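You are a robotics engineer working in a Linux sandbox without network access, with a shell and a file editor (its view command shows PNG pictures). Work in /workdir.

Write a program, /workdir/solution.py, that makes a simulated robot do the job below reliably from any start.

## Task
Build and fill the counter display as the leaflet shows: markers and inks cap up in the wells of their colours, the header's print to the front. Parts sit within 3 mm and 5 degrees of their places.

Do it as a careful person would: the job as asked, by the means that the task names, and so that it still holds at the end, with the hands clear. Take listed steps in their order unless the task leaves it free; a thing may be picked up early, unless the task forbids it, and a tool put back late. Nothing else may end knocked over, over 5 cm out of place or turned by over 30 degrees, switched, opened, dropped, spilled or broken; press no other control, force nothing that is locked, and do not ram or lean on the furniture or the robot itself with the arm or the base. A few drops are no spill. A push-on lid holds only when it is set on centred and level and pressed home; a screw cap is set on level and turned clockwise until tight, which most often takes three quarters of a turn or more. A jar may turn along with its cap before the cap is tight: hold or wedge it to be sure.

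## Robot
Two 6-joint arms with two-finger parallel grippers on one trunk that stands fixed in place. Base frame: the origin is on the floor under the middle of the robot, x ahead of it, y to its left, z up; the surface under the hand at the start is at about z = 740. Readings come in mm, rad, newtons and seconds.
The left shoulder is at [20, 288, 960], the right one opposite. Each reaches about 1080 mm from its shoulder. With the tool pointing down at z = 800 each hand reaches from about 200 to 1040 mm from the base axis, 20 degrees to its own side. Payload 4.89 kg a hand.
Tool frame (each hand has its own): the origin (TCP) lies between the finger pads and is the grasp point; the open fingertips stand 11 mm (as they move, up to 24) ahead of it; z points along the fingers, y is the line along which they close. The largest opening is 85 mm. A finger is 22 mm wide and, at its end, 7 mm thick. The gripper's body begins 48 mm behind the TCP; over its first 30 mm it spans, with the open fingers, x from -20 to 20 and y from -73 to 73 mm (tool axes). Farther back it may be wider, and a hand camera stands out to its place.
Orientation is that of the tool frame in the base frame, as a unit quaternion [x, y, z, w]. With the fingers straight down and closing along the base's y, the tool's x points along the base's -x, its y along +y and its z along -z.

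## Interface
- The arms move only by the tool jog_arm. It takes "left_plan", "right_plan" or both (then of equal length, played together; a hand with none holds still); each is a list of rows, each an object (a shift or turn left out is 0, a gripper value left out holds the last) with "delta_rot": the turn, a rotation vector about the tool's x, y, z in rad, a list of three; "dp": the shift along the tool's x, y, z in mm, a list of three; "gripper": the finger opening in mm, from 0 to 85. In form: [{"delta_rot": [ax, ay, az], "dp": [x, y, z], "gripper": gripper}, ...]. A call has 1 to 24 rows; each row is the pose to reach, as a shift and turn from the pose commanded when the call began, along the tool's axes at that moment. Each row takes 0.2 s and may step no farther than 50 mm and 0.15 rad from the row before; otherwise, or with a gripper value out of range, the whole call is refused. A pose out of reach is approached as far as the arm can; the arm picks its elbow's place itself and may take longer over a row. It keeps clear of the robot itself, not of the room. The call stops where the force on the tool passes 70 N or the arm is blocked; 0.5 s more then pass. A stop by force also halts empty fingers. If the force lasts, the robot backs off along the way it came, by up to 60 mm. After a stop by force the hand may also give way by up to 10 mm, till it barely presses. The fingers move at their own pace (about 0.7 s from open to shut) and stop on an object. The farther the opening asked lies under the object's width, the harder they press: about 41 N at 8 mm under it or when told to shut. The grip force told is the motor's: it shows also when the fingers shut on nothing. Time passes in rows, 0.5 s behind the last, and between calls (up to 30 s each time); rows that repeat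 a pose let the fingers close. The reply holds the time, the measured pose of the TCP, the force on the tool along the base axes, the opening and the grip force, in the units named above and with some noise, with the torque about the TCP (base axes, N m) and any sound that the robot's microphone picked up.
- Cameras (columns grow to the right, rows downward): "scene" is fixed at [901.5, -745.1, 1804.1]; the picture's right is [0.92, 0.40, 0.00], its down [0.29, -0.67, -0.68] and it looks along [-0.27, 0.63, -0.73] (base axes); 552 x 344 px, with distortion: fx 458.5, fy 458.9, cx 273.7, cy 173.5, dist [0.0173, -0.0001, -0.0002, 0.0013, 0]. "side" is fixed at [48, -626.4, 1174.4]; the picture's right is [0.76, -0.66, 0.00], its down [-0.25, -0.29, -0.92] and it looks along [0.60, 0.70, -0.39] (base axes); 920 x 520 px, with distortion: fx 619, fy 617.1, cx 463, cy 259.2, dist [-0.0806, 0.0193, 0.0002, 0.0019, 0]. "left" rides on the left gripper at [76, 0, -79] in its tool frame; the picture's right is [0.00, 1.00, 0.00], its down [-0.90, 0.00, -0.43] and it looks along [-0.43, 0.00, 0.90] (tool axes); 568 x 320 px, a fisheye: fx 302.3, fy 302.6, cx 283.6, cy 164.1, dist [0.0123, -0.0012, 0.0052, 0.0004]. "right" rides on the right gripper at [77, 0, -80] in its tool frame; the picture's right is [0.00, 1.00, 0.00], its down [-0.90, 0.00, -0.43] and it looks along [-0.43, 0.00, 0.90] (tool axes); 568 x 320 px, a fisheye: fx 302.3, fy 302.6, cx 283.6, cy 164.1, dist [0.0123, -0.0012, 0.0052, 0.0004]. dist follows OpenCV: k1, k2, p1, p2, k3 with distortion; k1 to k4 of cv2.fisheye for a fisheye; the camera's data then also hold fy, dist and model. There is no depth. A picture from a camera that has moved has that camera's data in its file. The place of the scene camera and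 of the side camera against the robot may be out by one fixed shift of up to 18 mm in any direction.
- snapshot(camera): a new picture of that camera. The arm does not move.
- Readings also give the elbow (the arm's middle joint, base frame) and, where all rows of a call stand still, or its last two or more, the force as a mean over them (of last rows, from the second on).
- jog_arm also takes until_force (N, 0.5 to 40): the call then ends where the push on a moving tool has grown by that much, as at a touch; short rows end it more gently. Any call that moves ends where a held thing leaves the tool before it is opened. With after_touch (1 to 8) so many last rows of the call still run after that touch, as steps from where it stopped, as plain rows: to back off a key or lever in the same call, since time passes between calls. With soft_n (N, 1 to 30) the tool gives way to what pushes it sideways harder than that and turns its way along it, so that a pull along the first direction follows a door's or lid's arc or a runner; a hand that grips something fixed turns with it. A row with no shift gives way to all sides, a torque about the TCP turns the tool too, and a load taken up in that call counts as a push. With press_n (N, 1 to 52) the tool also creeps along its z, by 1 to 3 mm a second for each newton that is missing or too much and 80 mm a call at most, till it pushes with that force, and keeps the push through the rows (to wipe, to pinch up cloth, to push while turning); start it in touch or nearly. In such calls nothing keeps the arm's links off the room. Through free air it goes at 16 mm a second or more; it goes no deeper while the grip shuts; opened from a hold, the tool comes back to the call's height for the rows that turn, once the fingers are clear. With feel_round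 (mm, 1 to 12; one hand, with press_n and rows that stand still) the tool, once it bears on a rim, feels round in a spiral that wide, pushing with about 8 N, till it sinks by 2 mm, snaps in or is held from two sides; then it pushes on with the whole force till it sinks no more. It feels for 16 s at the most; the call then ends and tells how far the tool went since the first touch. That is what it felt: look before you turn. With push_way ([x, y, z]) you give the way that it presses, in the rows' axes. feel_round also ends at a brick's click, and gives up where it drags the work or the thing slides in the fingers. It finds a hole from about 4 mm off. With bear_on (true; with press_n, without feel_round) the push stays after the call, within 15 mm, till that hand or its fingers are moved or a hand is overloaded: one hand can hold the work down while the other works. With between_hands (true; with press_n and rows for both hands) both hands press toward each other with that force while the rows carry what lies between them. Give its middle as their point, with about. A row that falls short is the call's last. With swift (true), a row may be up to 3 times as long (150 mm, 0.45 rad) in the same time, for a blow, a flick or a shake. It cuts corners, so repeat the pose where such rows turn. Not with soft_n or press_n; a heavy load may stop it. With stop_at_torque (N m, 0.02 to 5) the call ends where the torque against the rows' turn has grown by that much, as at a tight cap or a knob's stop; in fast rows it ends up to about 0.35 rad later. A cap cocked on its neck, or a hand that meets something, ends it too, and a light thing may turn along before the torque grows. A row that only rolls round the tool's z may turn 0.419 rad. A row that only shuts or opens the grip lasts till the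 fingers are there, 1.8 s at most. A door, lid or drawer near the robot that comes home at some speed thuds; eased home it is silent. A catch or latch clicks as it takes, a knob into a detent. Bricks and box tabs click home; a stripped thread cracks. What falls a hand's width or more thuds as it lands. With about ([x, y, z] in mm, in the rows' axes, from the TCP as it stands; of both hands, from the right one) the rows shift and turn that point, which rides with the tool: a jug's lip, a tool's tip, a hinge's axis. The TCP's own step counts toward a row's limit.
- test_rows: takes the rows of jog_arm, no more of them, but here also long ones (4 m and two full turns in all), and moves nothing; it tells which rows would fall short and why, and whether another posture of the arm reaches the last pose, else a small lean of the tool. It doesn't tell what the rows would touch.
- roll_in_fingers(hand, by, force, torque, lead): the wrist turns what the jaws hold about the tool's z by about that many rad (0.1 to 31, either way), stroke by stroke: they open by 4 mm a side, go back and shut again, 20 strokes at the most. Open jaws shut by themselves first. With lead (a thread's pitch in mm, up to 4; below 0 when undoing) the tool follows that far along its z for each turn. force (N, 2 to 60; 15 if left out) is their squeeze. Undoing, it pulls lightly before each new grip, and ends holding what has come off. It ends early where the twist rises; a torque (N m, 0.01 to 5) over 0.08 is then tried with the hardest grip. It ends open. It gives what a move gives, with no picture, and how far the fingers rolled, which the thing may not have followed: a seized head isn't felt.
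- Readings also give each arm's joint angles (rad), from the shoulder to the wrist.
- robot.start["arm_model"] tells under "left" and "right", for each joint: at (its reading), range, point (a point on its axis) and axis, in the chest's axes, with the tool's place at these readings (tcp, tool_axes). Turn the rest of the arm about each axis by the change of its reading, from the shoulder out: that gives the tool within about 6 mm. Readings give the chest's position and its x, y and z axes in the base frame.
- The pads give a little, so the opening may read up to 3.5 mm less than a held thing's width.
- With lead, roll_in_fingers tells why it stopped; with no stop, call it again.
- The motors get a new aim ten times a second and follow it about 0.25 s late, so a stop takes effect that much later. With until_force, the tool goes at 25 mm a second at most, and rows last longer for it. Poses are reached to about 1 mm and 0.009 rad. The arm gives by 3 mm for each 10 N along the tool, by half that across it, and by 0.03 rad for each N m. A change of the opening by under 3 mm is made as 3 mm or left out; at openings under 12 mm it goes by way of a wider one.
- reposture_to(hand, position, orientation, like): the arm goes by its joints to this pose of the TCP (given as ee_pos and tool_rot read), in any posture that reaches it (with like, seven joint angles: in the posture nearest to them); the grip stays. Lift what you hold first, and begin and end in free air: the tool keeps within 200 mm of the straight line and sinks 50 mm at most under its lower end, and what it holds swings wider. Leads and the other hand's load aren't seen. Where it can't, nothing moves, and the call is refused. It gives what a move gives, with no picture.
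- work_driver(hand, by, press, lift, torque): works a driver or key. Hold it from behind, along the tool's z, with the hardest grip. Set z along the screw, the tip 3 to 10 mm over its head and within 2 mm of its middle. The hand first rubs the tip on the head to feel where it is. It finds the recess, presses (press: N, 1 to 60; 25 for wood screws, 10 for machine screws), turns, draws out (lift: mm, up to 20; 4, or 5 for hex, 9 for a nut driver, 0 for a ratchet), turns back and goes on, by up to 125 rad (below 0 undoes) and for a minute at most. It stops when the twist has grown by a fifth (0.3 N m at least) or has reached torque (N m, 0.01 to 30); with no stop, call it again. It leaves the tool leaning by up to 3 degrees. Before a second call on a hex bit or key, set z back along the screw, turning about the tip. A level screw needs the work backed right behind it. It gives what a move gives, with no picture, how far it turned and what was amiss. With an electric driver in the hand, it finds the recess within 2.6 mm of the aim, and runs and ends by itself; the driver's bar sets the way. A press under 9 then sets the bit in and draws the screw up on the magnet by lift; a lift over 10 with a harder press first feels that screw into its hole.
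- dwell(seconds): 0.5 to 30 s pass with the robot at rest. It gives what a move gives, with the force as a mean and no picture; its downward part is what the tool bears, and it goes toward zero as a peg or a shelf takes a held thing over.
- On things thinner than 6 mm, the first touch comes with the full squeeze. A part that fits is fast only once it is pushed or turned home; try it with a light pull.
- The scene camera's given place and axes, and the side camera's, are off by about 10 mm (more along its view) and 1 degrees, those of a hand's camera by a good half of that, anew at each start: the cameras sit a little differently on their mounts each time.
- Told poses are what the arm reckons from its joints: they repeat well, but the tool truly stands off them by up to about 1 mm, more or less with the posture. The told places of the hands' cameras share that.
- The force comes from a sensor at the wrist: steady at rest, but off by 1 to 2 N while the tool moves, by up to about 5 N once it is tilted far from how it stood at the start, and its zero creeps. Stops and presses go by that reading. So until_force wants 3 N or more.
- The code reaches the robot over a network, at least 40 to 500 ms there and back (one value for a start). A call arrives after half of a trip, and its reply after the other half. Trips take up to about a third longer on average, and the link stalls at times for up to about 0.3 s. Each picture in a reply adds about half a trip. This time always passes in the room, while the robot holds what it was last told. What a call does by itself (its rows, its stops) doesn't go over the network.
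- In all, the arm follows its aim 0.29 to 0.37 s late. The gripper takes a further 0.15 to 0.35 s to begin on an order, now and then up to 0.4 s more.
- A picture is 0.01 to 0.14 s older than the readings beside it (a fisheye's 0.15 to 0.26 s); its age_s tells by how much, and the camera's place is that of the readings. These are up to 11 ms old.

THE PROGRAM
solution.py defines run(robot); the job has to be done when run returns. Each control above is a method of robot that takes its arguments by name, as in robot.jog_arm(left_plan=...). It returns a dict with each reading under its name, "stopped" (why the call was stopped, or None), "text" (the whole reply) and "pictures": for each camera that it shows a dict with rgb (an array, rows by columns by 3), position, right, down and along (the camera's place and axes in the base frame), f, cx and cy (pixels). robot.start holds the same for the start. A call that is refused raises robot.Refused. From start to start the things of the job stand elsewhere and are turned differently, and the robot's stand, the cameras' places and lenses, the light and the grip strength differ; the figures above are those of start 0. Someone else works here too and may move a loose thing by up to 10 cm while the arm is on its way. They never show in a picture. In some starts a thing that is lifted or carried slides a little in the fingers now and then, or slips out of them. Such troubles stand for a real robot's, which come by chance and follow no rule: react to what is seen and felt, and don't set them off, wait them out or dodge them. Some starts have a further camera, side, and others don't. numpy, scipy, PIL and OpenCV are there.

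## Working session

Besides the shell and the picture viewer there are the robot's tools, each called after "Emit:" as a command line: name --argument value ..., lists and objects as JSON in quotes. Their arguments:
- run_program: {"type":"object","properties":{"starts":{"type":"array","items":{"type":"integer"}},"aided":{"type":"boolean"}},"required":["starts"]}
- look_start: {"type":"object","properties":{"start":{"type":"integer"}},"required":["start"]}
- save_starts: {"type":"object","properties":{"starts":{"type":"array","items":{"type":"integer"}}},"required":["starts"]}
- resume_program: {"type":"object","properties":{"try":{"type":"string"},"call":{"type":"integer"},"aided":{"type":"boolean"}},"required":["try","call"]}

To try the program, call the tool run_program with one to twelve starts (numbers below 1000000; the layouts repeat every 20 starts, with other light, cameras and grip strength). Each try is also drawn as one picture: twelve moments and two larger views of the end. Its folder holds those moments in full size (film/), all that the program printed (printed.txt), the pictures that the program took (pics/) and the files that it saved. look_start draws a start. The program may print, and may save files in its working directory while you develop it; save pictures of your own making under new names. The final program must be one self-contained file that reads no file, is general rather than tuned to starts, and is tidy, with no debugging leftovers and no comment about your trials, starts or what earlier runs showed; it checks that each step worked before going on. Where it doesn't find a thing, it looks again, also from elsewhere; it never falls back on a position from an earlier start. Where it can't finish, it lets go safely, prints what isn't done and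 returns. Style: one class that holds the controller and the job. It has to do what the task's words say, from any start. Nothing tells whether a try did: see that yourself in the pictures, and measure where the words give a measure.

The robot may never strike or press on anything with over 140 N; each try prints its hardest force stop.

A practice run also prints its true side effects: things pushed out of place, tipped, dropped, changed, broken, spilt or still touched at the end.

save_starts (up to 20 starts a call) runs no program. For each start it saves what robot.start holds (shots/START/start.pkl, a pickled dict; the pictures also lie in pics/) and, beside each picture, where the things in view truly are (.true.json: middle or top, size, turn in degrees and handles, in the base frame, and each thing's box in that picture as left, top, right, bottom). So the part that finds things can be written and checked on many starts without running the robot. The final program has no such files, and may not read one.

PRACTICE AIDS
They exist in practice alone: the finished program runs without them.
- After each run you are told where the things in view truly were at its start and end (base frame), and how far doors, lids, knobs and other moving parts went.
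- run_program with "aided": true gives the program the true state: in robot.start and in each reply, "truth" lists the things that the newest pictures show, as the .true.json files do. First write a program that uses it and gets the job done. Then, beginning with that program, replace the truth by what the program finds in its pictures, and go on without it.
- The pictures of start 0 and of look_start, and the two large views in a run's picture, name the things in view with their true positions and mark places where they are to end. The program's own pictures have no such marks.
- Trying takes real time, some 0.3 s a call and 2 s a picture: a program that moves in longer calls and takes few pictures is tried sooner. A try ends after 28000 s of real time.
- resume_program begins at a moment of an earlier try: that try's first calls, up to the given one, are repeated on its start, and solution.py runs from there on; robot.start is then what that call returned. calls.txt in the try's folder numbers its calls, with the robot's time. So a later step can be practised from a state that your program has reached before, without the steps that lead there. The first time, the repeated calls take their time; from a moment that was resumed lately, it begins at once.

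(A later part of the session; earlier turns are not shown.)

```bash
cd /workdir && wc -l src/*.py && cat mk.sh && grep -n "def " src/b_vision.py
```

```text
  281 src/a_head.py
  399 src/b_vision.py
  150 src/c_motion.py
  595 src/d_job.py
  133 src/e_debug.py
 1558 total
#!/bin/sh
cd /workdir
cat src/a_head.py src/b_vision.py src/c_motion.py src/d_job.py > final.py
cat final.py src/e_debug.py > dev.py
if [ "$1" = final ]; then cp final.py solution.py; else cp dev.py solution.py; fi
python -m pyflakes final.py 2>/dev/null; python -c "import dev"
4:    def told_pose(picture):
8:    def snapshot(self, hand):
20:    def project(view, points, pose=None):
28:    def in_picture(view, pixels, border=0):
33:    def sample(image, pixels):
39:    def entry(piece, pose, eye, points, grown=0.0):
56:    def scenery(self, but):
64:    def loops(body, eye):
77:    def contour(self, body, pose, view):
124:    def match_edges(self, view, points, tangents, outward, colours, reach):
147:    def fit(self, body, views, start, sigma, axes=None, reaches=(7, 4, 2.5, 2)):
169:            def misses(trial):
187:    def best_fit(self, body, views, starts, sigma, axes=None):
196:    def mask(self, view, colour):
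213:    def cover(self, mask, view, solids, value):
221:    def unexplained(self, view, part):
228:    def shown(self, view, colour, points):
233:    def has_colour(self, body, views, pose):
241:    def filled(self, views, colour, points):
246:    def guesses(self, part, views, stance):
260:            def mean(colour, points):
279:    def search(self, part, views, anywhere):
299:    def search_loose(self, part, views):
313:    def leaflet_block(self, views):
315:        def on_face(across, heights):
335:    def table_plan(self, view, xs, ys):
343:    def base_guesses(self, view):
354:        def paint(corners, colour):
364:        def features(image):
380:    def solve_mount(self, sightings):
390:        def misses(x):
```

```bash
cd /workdir && cat src/a_head.py
```

```text
"""Builds and fills the marker counter display.

The leaflet's order is: two cheeks, the bridge, six markers, three inks, the header.
Every part has a small solid model. Parts are found by their colours in the hand cameras'
pictures, and their poses are then fitted to the edges seen there. A held part and the base
are fitted in the same picture before the part is lowered until it touches.
Lengths are in mm and angles in degrees, but for rotation vectors.
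"""
from itertools import product, repeat
from types import SimpleNamespace as Record

import cv2
import numpy as np
from scipy.optimize import least_squares
from scipy.spatial import ConvexHull
from scipy.spatial.transform import Rotation

SIDE = dict(left=1, right=-1)
OTHER = dict(left="right", right="left")
UP = np.array([0.0, 0.0, 1.0])
DOWN = np.diag([-1.0, 1.0, -1.0, 1.0])
TABLE_Z = 740.0
SAFE_Z = TABLE_Z + 300

# The display, in the frame of its base; its front is toward -y.
BASE_TOP = 24.0
WELL_FLOOR = 6.0
BRIDGE_SEAT = 72.0
MARKER_WELLS = dict(black=-85, blue=-51, green=-17, orange=17, red=51, purple=85)
INK_WELLS = dict(black=-60, blue=0, red=60)

# Sideways shifts with which a part is tried in an opening.
OFFSETS = ((0, 0, 0), (1.7, 0, 0), (-1.7, 0, 0), (0, 1.7, 0), (0, -1.7, 0), (3.2, 0, 0), (-3.2, 0, 0))

# Weights of red, green, blue and of the least of them, whose sum is higher inside a thing of that colour.
CONTRAST = dict(
    white=(0, 0, 0, 1), black=(-0.34, -0.33, -0.33, 0), teal=(-1, 0.5, 0.5, 0),
    red=(1, -0.5, -0.5, 0), green=(-0.5, 1, -0.5, 0), blue=(-0.8, -0.2, 1, 0),
    orange=(0.8, 0.2, -1, 0), purple=(0.4, -1, 0.6, 0))
# Middle and half width of each colour's hue.
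HUES = dict(teal=(187, 13), red=(1, 12), green=(138, 16), blue=(214, 14),
            orange=(27, 10), purple=(279, 24))


# ---------------------------------------------------------------- poses

def frame(position=(0, 0, 0), yaw=0.0, pitch=0.0, roll=0.0):
    """The 4 x 4 pose at a position, turned about z, then x (roll), then y (pitch)."""
    pose = np.eye(4)
    pose[:3, :3] = Rotation.from_euler("ZXY", [yaw, roll, pitch], degrees=True).as_matrix()
    pose[:3, 3] = position
    return pose


def twist(step):
    """The pose given by a shift and a rotation vector (rad)."""
    pose = np.eye(4)
    pose[:3, :3] = Rotation.from_rotvec(step[3:]).as_matrix()
    pose[:3, 3] = step[:3]
    return pose


def untwist(pose):
    return np.r_[pose[:3, 3], Rotation.from_matrix(pose[:3, :3]).as_rotvec()]


def inverse(pose):
    back = np.eye(4)
    back[:3, :3] = pose[:3, :3].T
    back[:3, 3] = -pose[:3, :3].T @ pose[:3, 3]
    return back


def apply(pose, points):
    return np.asarray(points, float) @ pose[:3, :3].T + pose[:3, 3]


def raised(pose, rise):
    pose = pose.copy()
    pose[2, 3] += rise
    return pose


def at_height(pose, height):
    return raised(pose, height - pose[2, 3])


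def unit(vectors):
    return vectors / (np.linalg.norm(vectors, axis=-1, keepdims=True) + 1e-12)


def angle(a, b):
    return np.degrees(np.arccos(np.clip(unit(a) @ unit(b), -1, 1)))


def wrap(degrees):
    return (degrees + 180) % 360 - 180


def yaw_of(pose, axis=0):
    """The direction of one of a pose's axes, as seen from above."""
    return np.degrees(np.arctan2(pose[1, axis], pose[0, axis]))


def spun(part, pose, direction):
    """A round part's pose, turned about its axis until its y lies along a direction."""
    x, y = direction @ pose[:3, :2]
    return pose @ frame(yaw=np.degrees(np.arctan2(-x, y))) if part.round else pose


def girth(part, pose, heading):
    """How wide a part in some pose is, level and square to a heading."""
    return np.ptp(apply(pose, part.skin) @ frame(yaw=heading)[:3, 1])


def spread(shift, turn):
    """Standard deviations of a pose: three shifts and three turns."""
    return np.r_[shift, np.radians(turn)]


# ---------------------------------------------------------------- models

def outline(half_x, half_y=None):
    """Corners of a rectangle, or of a circle if only a radius is given."""
    if half_y is None:
        turns = np.linspace(0, 2 * np.pi, 24, endpoint=False)
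        return 1.006 * half_x * np.c_[np.cos(turns), np.sin(turns)]
    return np.array([(1, 1), (-1, 1), (-1, -1), (1, -1)]) * [half_x, half_y]


def solid(colour, *sections, at=(0, 0)):
    """A convex solid through level sections (z, radius) or (z, half x, half y)."""
    return hull_of(colour, np.vstack([np.c_[outline(*size) + at, np.full(len(outline(*size)), z)]
                                      for z, *size in sections]))


def hull_of(colour, corners):
    hull = ConvexHull(corners)
    middle = (corners.min(0) + corners.max(0)) / 2
    return Record(colour=colour, corners=corners, facets=corners[hull.simplices], middle=middle,
                  planes=np.unique(hull.equations.round(5), axis=0),
                  radius=np.linalg.norm(corners - middle, axis=1).max())


def mark(colour, place, *size, hole=False):
    """A printed patch of a colour, or a hole in that colour, on the face z = 0 of place."""
    flat = outline(*size)
    return Record(colour=colour, hole=hole, facing=place[:3, 2],
                  corners=apply(place, np.c_[flat, np.zeros(len(flat))]))


def distance(piece, points):
    """How far points lie outside a solid (a lower bound); below zero inside it."""
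    return (points @ piece.planes[:, :3].T + piece.planes[:, 3]).max(-1)


def skin(solids):
    """The corners of solids, and points some 8 mm apart along their edges."""
    facets = np.vstack([piece.facets for piece in solids])
    points = np.linspace(facets, np.roll(facets, 1, axis=1), 24).reshape(-1, 3)
    sparse = points[np.unique(points // 8, axis=0, return_index=True)[1]]
    return np.vstack([sparse] + [piece.corners for piece in solids])


def probes(solids, colour):
    """Points inside the solids of a colour, in a shell around all solids, and inside the other solids."""
    corners = np.vstack([piece.corners for piece in solids])
    cloud = np.random.default_rng(0).uniform(corners.min(0) - 9, corners.max(0) + 9, (4000, 3))
    gaps = np.array([distance(piece, cloud) for piece in solids])
    inside = gaps[[piece.colour == colour for piece in solids]].min(0)
    return cloud[inside < -1][:64], cloud[abs(gaps.min(0) - 7) < 2][:64], cloud[(gaps.min(0) < -1) & (inside > 1)][:16]


def hand_model(opening):
    """The gripper's body, the wrist, the camera and then the fingers, in the tool frame."""
    tip = 24 - 13 * (opening / 85) ** 2.5
    solids = [solid(None, (-78, 20, 48), (-48, 20, 48)),
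              solid(None, (-142, 44), (-78, 44)),
              solid(None, (-290, 60), (-142, 52)),
              solid(None, (-115, 28, 24), (-70, 28, 24), at=(70, 0))]
    pad = [(11.5, y, tip + z) for y, z in ((0, 0), (7.5, 0), (0, -38), (11, -38))]
    link = [(12, 0, tip - 36), (12, 13, tip - 36), (20, 31, tip - 47), (20, 31, -66), (20, 0, -66)]
    for side, profile in product((-1, 1), (pad, link)):
        solids.append(hull_of(None, np.array([(x * k, side * (opening / 2 + y), z)
                                              for (x, y, z), k in product(profile, (-1, 1))])))
    return solids


def base_model():
    marks = [mark("white", frame((0, 0, BASE_TOP)), 130, 70)]
    marks += [mark(c, frame((x, 10, BASE_TOP)), 14.4) for c, x in MARKER_WELLS.items()]
    marks += [mark(c, frame((x, -40, BASE_TOP)), 20.4) for c, x in INK_WELLS.items()]
    marks += [mark("white", frame((x, 10, BASE_TOP)), 3.25, 25.3, hole=True) for x in (-114, 114)]
    marks += [mark("white", frame((0, 56, BASE_TOP)), 80.4, 2.3, hole=True)]
    return Record(solids=[solid("white", (0, 130, 70), (BASE_TOP, 130, 70))], marks=marks,
                  pose=None, hidden=0)


def part_model(name, colour, solids, goal, marks=(), coloured=None, **facts):
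    """A part, with its origin in the middle of its foot and its goal in the base's frame.

    hand: the hand on whose side it is laid out; rest: its foot's height over the table there;
    holder: half sizes and height of what it stands in; lying: its poses when it has fallen over;
    spins: the turns about its z that leave it the same; rims: its heights over its seat where it
    enters an opening; grip: height, yaws and favoured pitch of the tool on it; width, opening: of
    that grip.
    """
    return Record(name=name, colour=colour, solids=solids, marks=marks, goal=goal, skin=skin(solids),
                  coloured=coloured or solids, probes=probes(coloured or solids, colour),
                  axis=int(np.ptp(skin(solids), axis=0).argmax()), round=len(facts["spins"]) > 2,
                  pose=None, seen=None, home=None, hidden=0, flat=True, placed=False, **facts)


def cheek_model(name, x):
    solids = [solid("teal", (0, 23.8, 1.8), (3, 25, 3), (66, 25, 3)),
              solid("teal", (66, 14, 3), (73.6, 14, 3), (78, 12, 1.5))]
    return part_model(name, "teal", solids, frame((x, 10, WELL_FLOOR), 90), kind="cheek",
                      hand="left", rest=4, holder=(45, 25, 22),
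                      lying=[frame((0, 0, 3), 90, roll=90), frame((0, 0, 25), pitch=90)],
                      spins=(0, 180), rims=(18,), grip=(56, (90,), -10), width=50, opening=64)


def bridge_model():
    marks = [mark("teal", frame((x, 0, 6)), 10, hole=True) for x in MARKER_WELLS.values()]
    marks += [mark("teal", frame((x, 0, 6)), 3.7, 14.7, hole=True) for x in (-114, 114)]
    solids = [solid("teal", (0, 128, 24), (6, 128, 24))]
    return part_model("bridge", "teal", solids, frame((0, 10, BRIDGE_SEAT)), marks, kind="bridge",
                      hand="left", rest=16, holder=(90, 30, 14), lying=[],
                      spins=(0, 180), rims=(12,), grip=(12, (0,), 0), width=48, opening=64)


def marker_model(colour, x):
    solids = [solid(colour, (0, 8.1), (3, 9.1), (91.3, 9.1)),
              solid("white", (91.3, 9.1), (97.3, 9.1)),
              solid(colour, (97.3, 9.3), (130, 8.7), (134.7, 7.4))]
    return part_model(f"{colour} marker", colour, solids, frame((x, 10, WELL_FLOOR)), kind="marker",
                      hand="right", rest=4, holder=(35, 35, 36), lying=[frame((0, 0, 9.2), pitch=90)],
                      spins=range(0, 360, 15), rims=(18, 72), grip=(116, (0,), 0), width=18.6, opening=34)


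def ink_model(colour, x):
    solids = [solid(colour, (0, 14.2), (3, 15), (20.4, 15)),
              solid("white", (20.4, 15.2), (42.3, 15.2)),
              solid(colour, (42.3, 15), (45.4, 15), (52.4, 8.9)),
              solid(colour, (52.4, 8.9), (66, 8.9))]
    return part_model(f"{colour} ink", colour, solids, frame((x, -40, WELL_FLOOR)), kind="ink",
                      hand="right", rest=4, holder=(40, 40, 12), lying=[frame((0, 0, 15), pitch=90)],
                      spins=range(0, 360, 5), rims=(18,), grip=(52, (0,), -15), width=30, opening=46)


def header_model():
    marks = [mark("teal", frame((0, -2, 174.5), roll=90), 85.2, 19.9)]
    marks += [mark(colour, frame(((i - 2.5) * 31.5, -2, 144.6), roll=90), 15.75, 6.6)
              for i, colour in enumerate(MARKER_WELLS)]
    solids = [solid("white", (0, 78, 1), (3, 80, 2), (18, 80, 2)),
              solid("white", (18, 100, 2), (167.5, 100, 2), (194.5, 91.6, 2), (200, 84.4, 2))]
    banner = [solid("teal", (154.6, 85, 2), (194.4, 85, 2))]
    return part_model("header", "teal", solids, frame((0, 56, WELL_FLOOR)), marks, banner, kind="header",
                      hand="left", rest=4, holder=(85, 25, 22), lying=[],
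                      spins=(0,), rims=(18,), grip=(182, (0, 180), 0), width=4, opening=34)


class DisplayBuilder:
    """Sees, plans and moves. A step that goes wrong raises RuntimeError and is tried again."""

    def __init__(self, robot):
        self.robot = robot
        self.state = robot.start
        self.base = base_model()
        self.parts = [cheek_model("first cheek", -114), cheek_model("second cheek", 114), bridge_model(),
                      *(marker_model(*well) for well in MARKER_WELLS.items()),
                      *(ink_model(*well) for well in INK_WELLS.items()), header_model()]
        self.camera = {hand: inverse(self.tool(hand)) @ self.told_pose(robot.start["pictures"][hand])
                       for hand in SIDE}
        self.mount = {hand: np.eye(4) for hand in SIDE}
        self.tint = {}
        self.wide_views = []
        self.shunned = []
        self.leaflet = None
        self.load = None
```

```bash
cd /workdir && cat src/b_vision.py
```

```text
    # ------------------------------------------------------------ pictures

    @staticmethod
    def told_pose(picture):
        axes = Rotation.from_matrix(np.array([picture[k] for k in ("right", "down", "along")]).T)
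        return twist(np.r_[picture["position"], axes.as_rotvec()])

    def snapshot(self, hand):
        """A hand camera's picture with its corrected pose and what hides parts of it."""
        picture = self.robot.snapshot(camera=hand)["pictures"][hand]
        told, rgb = self.told_pose(picture), picture["rgb"].astype(np.float32) / 255
        fingers = [(piece, self.tool(hand)) for piece in hand_model(self.opening(hand))[4:]]
        return Record(hand=hand, told=told, pose=told @ self.mount[hand], rgb=rgb, masks={},
                      light=cv2.GaussianBlur(rgb ** 2.2, (0, 0), 0.6), lens=np.array(picture["dist"]),
                      focal=np.array([picture["f"], picture["fy"]]),
                      centre=np.array([picture["cx"], picture["cy"]]),
                      fingers=fingers, other_hand=self.hand_solids(OTHER[hand]))

    @staticmethod
    def project(view, points, pose=None):
        seen = apply(inverse(view.pose if pose is None else pose), points)
        radius = np.hypot(seen[..., 0], seen[..., 1]) + 1e-9
        theta = np.minimum(np.arctan2(radius, seen[..., 2]), 1.4)
        bent = theta * np.polyval(np.r_[view.lens[::-1], 1], theta ** 2)
        return seen[..., :2] * (bent / radius)[..., None] * view.focal + view.centre

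    @staticmethod
    def in_picture(view, pixels, border=0):
        height, width = view.rgb.shape[:2]
        return ((pixels >= border) & (pixels <= np.array([width, height]) - 1 - border)).all(-1)

    @staticmethod
    def sample(image, pixels):
        pixels = pixels.astype(np.float32)
        return cv2.remap(image, pixels[..., 0], pixels[..., 1], cv2.INTER_LINEAR,
                         borderMode=cv2.BORDER_REPLICATE)

    @staticmethod
    def entry(piece, pose, eye, points, grown=0.0):
        """Where the rays from eye enter a solid: 1 is at their points, inf a miss."""
        back = inverse(pose)
        start = apply(back, eye)
        rays = apply(back, points) - start
        hit = np.full(len(points), np.inf)
        middle = piece.middle - start
        near = middle @ middle - (unit(rays) @ middle) ** 2 < (piece.radius + grown) ** 2
        if near.any():
            outside = piece.planes[:, :3] @ start + piece.planes[:, 3] - grown
            rate = rays[near] @ piece.planes[:, :3].T + 1e-12
            reach = -outside / rate
            first = np.where(rate < 0, reach, 0).max(1)
            last = np.where(rate > 0, reach, np.inf).min(1)
            hit[near] = np.where((first < last) & (last > 0), first, np.inf)
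        return hit

    def scenery(self, but):
        """The solids, with their poses, of all known things but one."""
        return [(piece, body.pose) for body in [self.base] + self.parts
                if body is not but and body.pose is not None for piece in body.solids]

    # ------------------------------------------------------------ fitting to edges

    @staticmethod
    def loops(body, eye):
        """The silhouettes of a body's solids and the outlines of the marks that face the eye."""
        for index, piece in enumerate(body.solids):
            rays = piece.corners - eye
            ahead = unit(unit(rays).mean(0))
            across = unit(np.cross(ahead, np.eye(3)[np.argmin(abs(ahead))]))
            flat = np.c_[rays @ across, rays @ np.cross(ahead, across)] / np.maximum(rays @ ahead, 1.0)[:, None]
            order = cv2.convexHull(flat.astype(np.float32), returnPoints=False)[:, 0]
            yield piece.corners[order], piece.colour, 1, index
        for patch in body.marks:
            if patch.facing @ unit(eye - patch.corners.mean(0)) > 0.25:
                yield patch.corners, patch.colour, -1 if patch.hole else 1, -1

    def contour(self, body, pose, view):
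        """Points on a body's edges that a view can show, in the body's frame.

        Each has a tangent, a direction out of its colour and that colour's name.
        """
        eye = apply(inverse(pose), view.pose[:3, 3])
        found = []
        for corners, colour, sign, owner in self.loops(body, eye):
            closed = np.vstack([corners, corners[:1]])
            sides = np.diff(closed, axis=0)
            seen = np.linalg.norm(np.diff(unit(closed - eye), axis=0), axis=1) * view.focal[0]
            ends = np.r_[0, np.cumsum(seen)]
            steps = np.arange(1.2, ends[-1], 2.5)
            side = np.searchsorted(ends, steps) - 1
            spots = closed[side] + sides[side] * ((steps - ends[side]) / seen[side])[:, None]
            normal = unit(np.cross(sides[side], spots - eye))
            normal *= sign * np.sign(((spots - corners.mean(0)) * normal).sum(1))[:, None]
            found.append((spots, unit(sides[side]), normal, np.full(len(spots), colour), np.full(len(spots), owner)))
        points, tangents, outward, colours, owners = map(np.concatenate, zip(*found))

        world, eye = apply(pose, points), view.pose[:3, 3]
        keep = self.in_picture(view, self.project(view, world), 4) & (world[:, 2] > body.hidden)
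        depth = np.linalg.norm(world - eye, axis=1)
        pixel_out = outward * (depth / view.focal[0])[:, None]
        beside, within = apply(pose, points + 2 * pixel_out), apply(pose, points - 0.7 * pixel_out)
        for piece, place in view.fingers + view.other_hand:
            keep &= self.entry(piece, place, eye, world, 1.5) > 1 - 1.5 / depth
        behind, backdrop = np.full(len(points), np.inf), np.full(len(points), "", object)
        for index, (piece, place) in enumerate([(s, pose) for s in body.solids] + self.scenery(body)):
            if index < len(body.solids):
                keep &= np.isin(owners, (-1, index)) | (self.entry(piece, place, eye, within) > 1 - 7.5 / depth)
            else:
                keep &= self.entry(piece, place, eye, world, 1.0) > 1 - 5 / depth
            hit = np.where(owners != index, self.entry(piece, place, eye, beside), np.inf)
            backdrop[hit < behind] = piece.colour
            behind = np.minimum(behind, hit)
        keep &= (owners < 0) | (backdrop != colours)
        if body is self.base:
            # A side face is as white as the top, so only its lower edge counts, and only if it shows wide.
            face = -outward[:, 2] * BASE_TOP * view.focal[0] / depth
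            inner = (abs(points[:, :2]) < (129, 69)).all(1)
            keep &= inner | (owners < 0) & (face < 0.3) | (points[:, 2] < 1) & (face > 9)
            for piece, place in self.scenery(body):
                if piece.colour == "white":
                    keep &= distance(piece, apply(inverse(place), world)) > 3
        return points[keep], tangents[keep], outward[keep], colours[keep]

    def match_edges(self, view, points, tangents, outward, colours, reach):
        """For each contour point: the image's normal, the edge found along it, and whether one was."""
        pixels = self.project(view, points)
        along = unit(self.project(view, points + 0.2 * tangents) - pixels)
        normals = np.c_[along[:, 1], -along[:, 0]]
        normals *= np.sign(((self.project(view, points + outward) - pixels) * normals).sum(1))[:, None]
        steps = np.arange(-reach - 2, reach + 2.1, 0.5)
        line = pixels[:, None] + steps[None, :, None] * normals[:, None]
        light = sum(self.sample(view.light, line + k * along[:, None]) for k in (-1, 0, 1)) / 3
        seen = (light + 1e-4) ** (1 / 2.2)
        weights = np.array([CONTRAST[colour] for colour in colours])[:, None]
        level = (np.dstack([seen, seen.min(-1)]) * weights).sum(-1) / (seen.mean(-1) + 0.3)
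        fall = np.maximum(level[:, 3:-5] - level[:, 5:-3], 0.5 * (level[:, :-8] - level[:, 8:]))
        steep = np.linalg.norm(light[:, 2:-4] - light[:, 4:-2], axis=-1)
        change = np.linalg.norm(seen[:, 3:-5] - seen[:, 5:-3], axis=-1)
        peak = (steep[:, 1:-1] >= steep[:, :-2]) & (steep[:, 1:-1] > steep[:, 2:])
        merit = np.where(peak & (fall > 0.015) & (change > 0.025), (abs(fall) * change) ** 0.3, 0)
        merit *= np.exp(-0.5 * (steps[4:-4] / reach) ** 2)
        best, rows = merit.argmax(1) + 1, np.arange(len(points))
        before, top, after = (steep[rows, best + k] for k in (-1, 0, 1))
        offset = steps[best + 3] + 0.25 * (before - after) / np.minimum(before - 2 * top + after, -1e-9)
        return normals, pixels + normals * offset[:, None], merit.max(1) > 0

    def fit(self, body, views, start, sigma, axes=None, reaches=(7, 4, 2.5, 2)):
        """Fits a body's pose to the edges in the views.

        sigma says how far it may stray from start, in the frame axes (its own if None).
        The result tells the share of the contour that lies on edges, and their count.
        """
        axes = start if axes is None else axes
        local, step = inverse(axes) @ start, np.zeros(6)
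        result = failure = Record(pose=start, share=0.0, count=0, merit=0.0)
        for reach in reaches:
            matches, total = [], 0
            for view in views:
                points, tangents, outward, colours = self.contour(body, result.pose, view)
                total += len(points)
                if len(points):
                    turn = result.pose[:3, :3].T
                    normals, edges, found = self.match_edges(
                        view, apply(result.pose, points), tangents @ turn, outward @ turn, colours, reach)
                    matches.append((view, points[found], normals[found], edges[found]))
            if sum(len(match[1]) for match in matches) < max(12, total / 4):
                return failure

            def misses(trial):
                pose = axes @ twist(trial) @ local
                return np.concatenate([((self.project(v, apply(pose, p)) - e) * n).sum(1)
                                       for v, p, n, e in matches])

            miss = misses(step)
            slope = np.array([(misses(step + n) - miss) / n.sum() for n in np.diag([0.1] * 3 + [0.001] * 3)]).T
            change = np.zeros(6)
            for scale in np.geomspace(reach / 2, max(0.4, reach / 6), 6):
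                weight = min(1, 70 / len(miss)) / (1 + ((miss + slope @ change) / scale) ** 2) / (2.5 * scale) ** 2
                system = slope.T @ (slope * weight[:, None]) + np.diag(sigma ** -2.0)
                change = -np.linalg.solve(system, slope.T @ (weight * miss) + step / sigma ** 2)
            step = step + change
            count = int((abs(misses(step)) < 0.9).sum())
            result = Record(pose=axes @ twist(step) @ local, share=count / total, count=count,
                            merit=count / total * np.sqrt(count))
        return result

    def best_fit(self, body, views, starts, sigma, axes=None):
        """The best of the fits from several starts; None unless the edges and the colour bear it out."""
        fits = [self.fit(body, views, start, sigma, axes if axes is not None else frame(start[:3, 3]))
                for start in starts]
        fits = [fit for fit in fits if fit.share > 0.42 and fit.count > 18 and self.has_colour(body, views, fit.pose)]
        return max(fits, key=lambda fit: fit.merit, default=None)

    # ------------------------------------------------------------ finding parts by colour

    def mask(self, view, colour):
        """How much each pixel is of a colour; -1 where the fingers hide it."""
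        if colour not in view.masks:
            hue, saturation, value = cv2.split(cv2.cvtColor(view.rgb / self.tint[view.hand], cv2.COLOR_RGB2HSV))
            if colour == "black":
                mask = (value < 0.66 * np.percentile(value, 60)) & (saturation * value < 0.07)
            elif colour == "white":
                mask = cv2.morphologyEx(value * (1 - saturation), cv2.MORPH_CLOSE, np.ones((5, 5)))
            else:
                middle, width = HUES[colour]
                mask = (abs(wrap(hue - middle)) < width) & (saturation > 0.25)
            mask = cv2.GaussianBlur(mask.astype(np.float32), (0, 0), 0.8)
            self.cover(mask, view, view.fingers, -1)
            mask[[0, -1]] = mask[:, [0, -1]] = -1
            view.masks[colour] = mask
        return view.masks[colour]

    def cover(self, mask, view, solids, value):
        """Sets a mask to a value where solids, given with their poses, show in a view."""
        for piece, place in solids:
            points = np.linspace(piece.facets, np.roll(piece.facets, 1, axis=1), 5).reshape(-1, 3)
            pixels = self.project(view, apply(place, points + 1.5 * np.sign(points - piece.middle)))
            if self.in_picture(view, pixels).any():
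                cv2.fillConvexPoly(mask, cv2.convexHull(pixels.round().astype(np.int32)), value)

    def unexplained(self, view, part):
        """A copy of a view in which other known parts of a part's colour don't count as that colour."""
        mask = self.mask(view, part.colour).copy()
        self.cover(mask, view, [(piece, other.pose) for other in self.parts for piece in other.coloured
                                if other is not part and other.pose is not None and piece.colour == part.colour], 0)
        return Record(**{**vars(view), "masks": {part.colour: mask}})

    def shown(self, view, colour, points):
        mask = self.mask(view, colour)
        pixels = np.clip(self.project(view, points) + 0.5, 0, np.array(mask.shape[::-1]) - 1).astype(int)
        return mask[pixels[..., 1], pixels[..., 0]]

    def has_colour(self, body, views, pose):
        """Whether a part's colour shows where a pose puts it. A white thing passes."""
        if body.solids[0].colour == "white":
            return True
        points = apply(pose, body.probes[0])
        values = np.concatenate([self.shown(view, body.colour, points[points[:, 2] > body.hidden]) for view in views])
        return values[values >= 0].sum() > 0.15 * (values >= 0).sum()

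    def filled(self, views, colour, points):
        """How well the views agree that a colour is at these points, from 0 to 1."""
        values = np.array([self.shown(view, colour, points) for view in views])
        return (np.maximum(values, 0).sum(0) / np.maximum((values >= 0).sum(0), min(2, len(views)))) ** 2

    def guesses(self, part, views, stance):
        """The poses in a stance (a pose over the origin) that best explain the part's colour."""
        probed = [apply(stance, points) for points in part.probes]
        middle = probed[0].mean(0) * [1, 1, 0]
        core, shell, label = (points[points[:, 2] > part.hidden] - middle for points in probed)
        yaws = np.arange(0, 360, 360 if part.round and stance[2, 2] > 0.9 else 6)
        spots = np.stack(np.meshgrid(np.arange(130, 900, 4.0), np.arange(-680, 680, 4.0), 0), -1)
        nearest = core[np.argsort(np.linalg.norm(core[:, :2], axis=1))[:3]]
        rough = self.filled(views, part.colour, spots + nearest).mean(-1)
        # Patches wider than any part, such as shadows or the floor, don't count.
        rough = cv2.morphologyEx(rough, cv2.MORPH_TOPHAT, np.ones((17, 17))).ravel()
        spots = spots.reshape(-1, 3)[np.argsort(-rough)[:min(150000 // len(yaws), (rough > 0.1).sum())]]
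        scores = np.zeros((len(spots), len(yaws)))
        for k, yaw in enumerate(yaws):
            def mean(colour, points):
                return self.filled(views, colour, spots[:, None] + apply(frame(yaw=yaw), points)).mean(1)

            scores[:, k] = mean(part.colour, core[:32]) - mean(part.colour, shell[:32])
            if part.colour == "black":
                # Shadows pass for black too, so the white label has to tell.
                scores[:, k] += 2 * (mean("white", label) - mean("white", core[:16]))
        found = []
        while len(found) < 20 and scores.size and scores.max() > 0.08:
            spot, k = np.unravel_index(scores.argmax(), scores.shape)
            found.append(frame(spots[spot], yaws[k]) @ frame(-middle) @ stance)
            scores[np.ix_(np.linalg.norm(spots - spots[spot], axis=1) < 14, abs(wrap(yaws - yaws[k])) < 40)] = 0
        if part.kind == "header":
            found += [pose @ frame(yaw=180) for pose in found]
        elif stance[2, 2] < 0.1:
            found += [pose @ frame((0, 0, part.skin[:, 2].max()), pitch=180) for pose in found[:5]]
        return [pose for pose in found
                if self.clearance(apply(pose, part.probes[0]), self.scenery(part), 0) > -3]

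    def search(self, part, views, anywhere):
        """Looks for a part in its holder and, with anywhere, also standing or lying elsewhere."""
        views = [self.unexplained(view, part) for view in views]
        sunk = part.hidden = TABLE_Z + part.holder[2]
        starts = self.guesses(part, views, frame((0, 0, TABLE_Z + part.rest)))
        lean = 1 if part.kind == "header" else 0.15
        found = held = self.best_fit(part, views, starts, spread((4, 4, 0.6), (lean, lean, 5)))
        at_home = held and (part.home is None or np.linalg.norm((held.pose - part.home)[:3, 3]) < 10)
        if anywhere and not (at_home and held.share > 0.72):
            part.hidden = 0
            loose = self.search_loose(part, views)
            if loose and (not held or loose.merit > (1.15 if at_home else 1) * held.merit):
                found = loose
        if found is None or found.merit < 4.2:
            return False
        part.pose, part.seen, part.flat = found.pose, found.pose[:3, 3], found is held or found.flat
        if found is held:
            part.hidden, part.home = sunk, found.pose
        return True

    def search_loose(self, part, views):
        """The best fit of a part outside its holder. One flat on the table or on the base is favoured."""
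        fits = []
        for stance, lift in product([np.eye(4)] + part.lying, (0, 12, BASE_TOP, 35, 78)):
            starts = self.guesses(part, views, raised(stance, TABLE_Z + lift))
            for flat in {False, lift in (0, BASE_TOP)}:
                sigma = spread((4, 4, 0.6), (0.2, 0.2, 6)) if flat else spread((4, 4, 4), (6, 6, 6))
                found = self.best_fit(part, views, starts, sigma)
                for _ in range(2):
                    found = found and self.best_fit(part, views, [found.pose], sigma)
                if found:
                    fits.append(Record(**vars(found), flat=flat))
        return max(fits, key=lambda fit: fit.merit * (1.1 if fit.flat else 1), default=None)

    def leaflet_block(self, views):
        """The wedge that the leaflet's stand takes up, and its pose; None if no such white face shows."""
        def on_face(across, heights):
            return [(x, 0.53 * z, z) for x, z in product(across, heights)]

        across, heights = np.linspace(-195, 195, 12), (20, 60, 100, 140)
        within = on_face(across, (7,)) + on_face((-202, 202), heights)
        without = on_face(across, (-7,)) + on_face((-218, 218), heights)
        xs = np.arange(self.base.pose[0, 3] + 60, 1000, 6)
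        spots = np.stack(np.meshgrid(xs, np.arange(-450, 450, 8), TABLE_Z), -1).reshape(-1, 1, 3)
        best, pose = 0.04, None
        for yaw in range(-126, -53, 3):
            inside, outside = (np.array([self.shown(view, "white", spots + apply(frame(yaw=yaw), points))
                                         for view in views]) for points in (within, without))
            score = np.where((inside >= 0) & (outside >= 0), np.clip(inside - outside, -0.15, 0.15), 0).mean((0, 2))
            if score.max() > best:
                best, pose = score.max(), frame(spots[score.argmax(), 0], yaw)
        corners = on_face((-215, 215), (0, 265)) + list(product((-215, 215), (195,), (0, 265)))
        return None if pose is None else (hull_of(None, np.array(corners)), pose)

    # ------------------------------------------------------------ finding the base

    def table_plan(self, view, xs, ys):
        """A view as seen from straight above, at the height of the base's top, and its median colour."""
        grid = np.stack([*np.meshgrid(xs, ys), np.full((len(ys), len(xs)), TABLE_Z + BASE_TOP)], -1)
        pixels = self.project(view, grid)
        plan, shown = self.sample(cv2.GaussianBlur(view.rgb, (0, 0), 1), pixels), self.in_picture(view, pixels)
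        grey = np.median(plan[shown], axis=0)
        return np.where(shown[..., None], plan / grey, 1), grey

    def base_guesses(self, view):
        """Poses at which the base's top correlates best with a view."""
        cell, half = 2.5, 64
        xs, ys = np.arange(100, 900, cell), np.arange(-560, 560, cell)
        plan, grey = self.table_plan(view, xs, ys)
        self.tint.setdefault(view.hand, grey / grey.mean())
        paints = dict(white=(0.6, 0.6, 0.6), black=(0.35, 0.35, 0.35), blue=(0.4, 0.9, 1.5),
                      green=(0.5, 1.25, 0.7), orange=(1.6, 1.1, 0.5), red=(1.5, 0.5, 0.5),
                      purple=(0.85, 0.5, 1.1))
        fine = np.ones((8 * half, 8 * half, 3), np.float32)

        def paint(corners, colour):
            spots = np.round(corners[:, :2] * 4 / cell + 4 * half - 0.5).astype(np.int32)
            cv2.fillConvexPoly(fine, spots, colour)

        paint(outline(130, 70), (1.6, 1.6, 1.6))
        for patch in self.base.marks[1:]:
            paint(patch.corners, paints[patch.colour])
            if not patch.hole:
                paint(0.72 * patch.corners + 0.28 * patch.corners.mean(0), (0.7, 0.7, 0.7))

        def features(image):
            image = cv2.GaussianBlur(image.astype(np.float32), (0, 0), 1)
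            level = image.mean(-1, keepdims=True)
            image = level + 2.5 * (image - level)
            return image - cv2.GaussianBlur(image, (0, 0), 8)

        pattern = features(cv2.resize(fine, (2 * half, 2 * half), interpolation=cv2.INTER_AREA))
        plan = features(plan)
        guesses = []
        for yaw in range(0, 360, 5):
            turn = cv2.getRotationMatrix2D((half - 0.5, half - 0.5), -yaw, 1)
            score = cv2.matchTemplate(plan, cv2.warpAffine(pattern, turn, pattern.shape[:2]), cv2.TM_CCORR)
            _, best, _, (col, row) = cv2.minMaxLoc(score)
            guesses.append((best, xs[col] + (half - 0.5) * cell, ys[row] + (half - 0.5) * cell, yaw))
        return [frame((x, y, TABLE_Z), yaw) for _, x, y, yaw in sorted(guesses, reverse=True)[:4]]

    def solve_mount(self, sightings):
        """A camera's true place on its hand, from the base's poses fitted in several views.

        Returns the correction, the base's pose and the worst view's miss in pixels.
        """
        spots = np.array(list(product((-110, 0, 110), (-50, 50), (BASE_TOP,))))
        seen = [self.project(view, apply(pose, spots)) for view, pose in sightings]
        first = sightings[0][1]
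        flat = frame((*first[:2, 3], TABLE_Z), yaw_of(first))

        def misses(x):
            points = apply(flat @ twist(x[6:]), spots)
            return np.array([self.project(view, points, view.told @ twist(x[:6])) - pixels
                             for (view, _), pixels in zip(sightings, seen)])

        sigma = np.r_[spread((10, 10, 15), (1, 1, 1)), spread((99, 99, 1), (0.05, 0.05, 99))]
        x = least_squares(lambda x: np.r_[misses(x).ravel() / 0.7, x / sigma], np.zeros(12), x_scale=sigma).x
        worst = np.sqrt((misses(x) ** 2).sum(-1).mean(-1)).max()
        return twist(x[:6]), flat @ twist(x[6:]), worst
```

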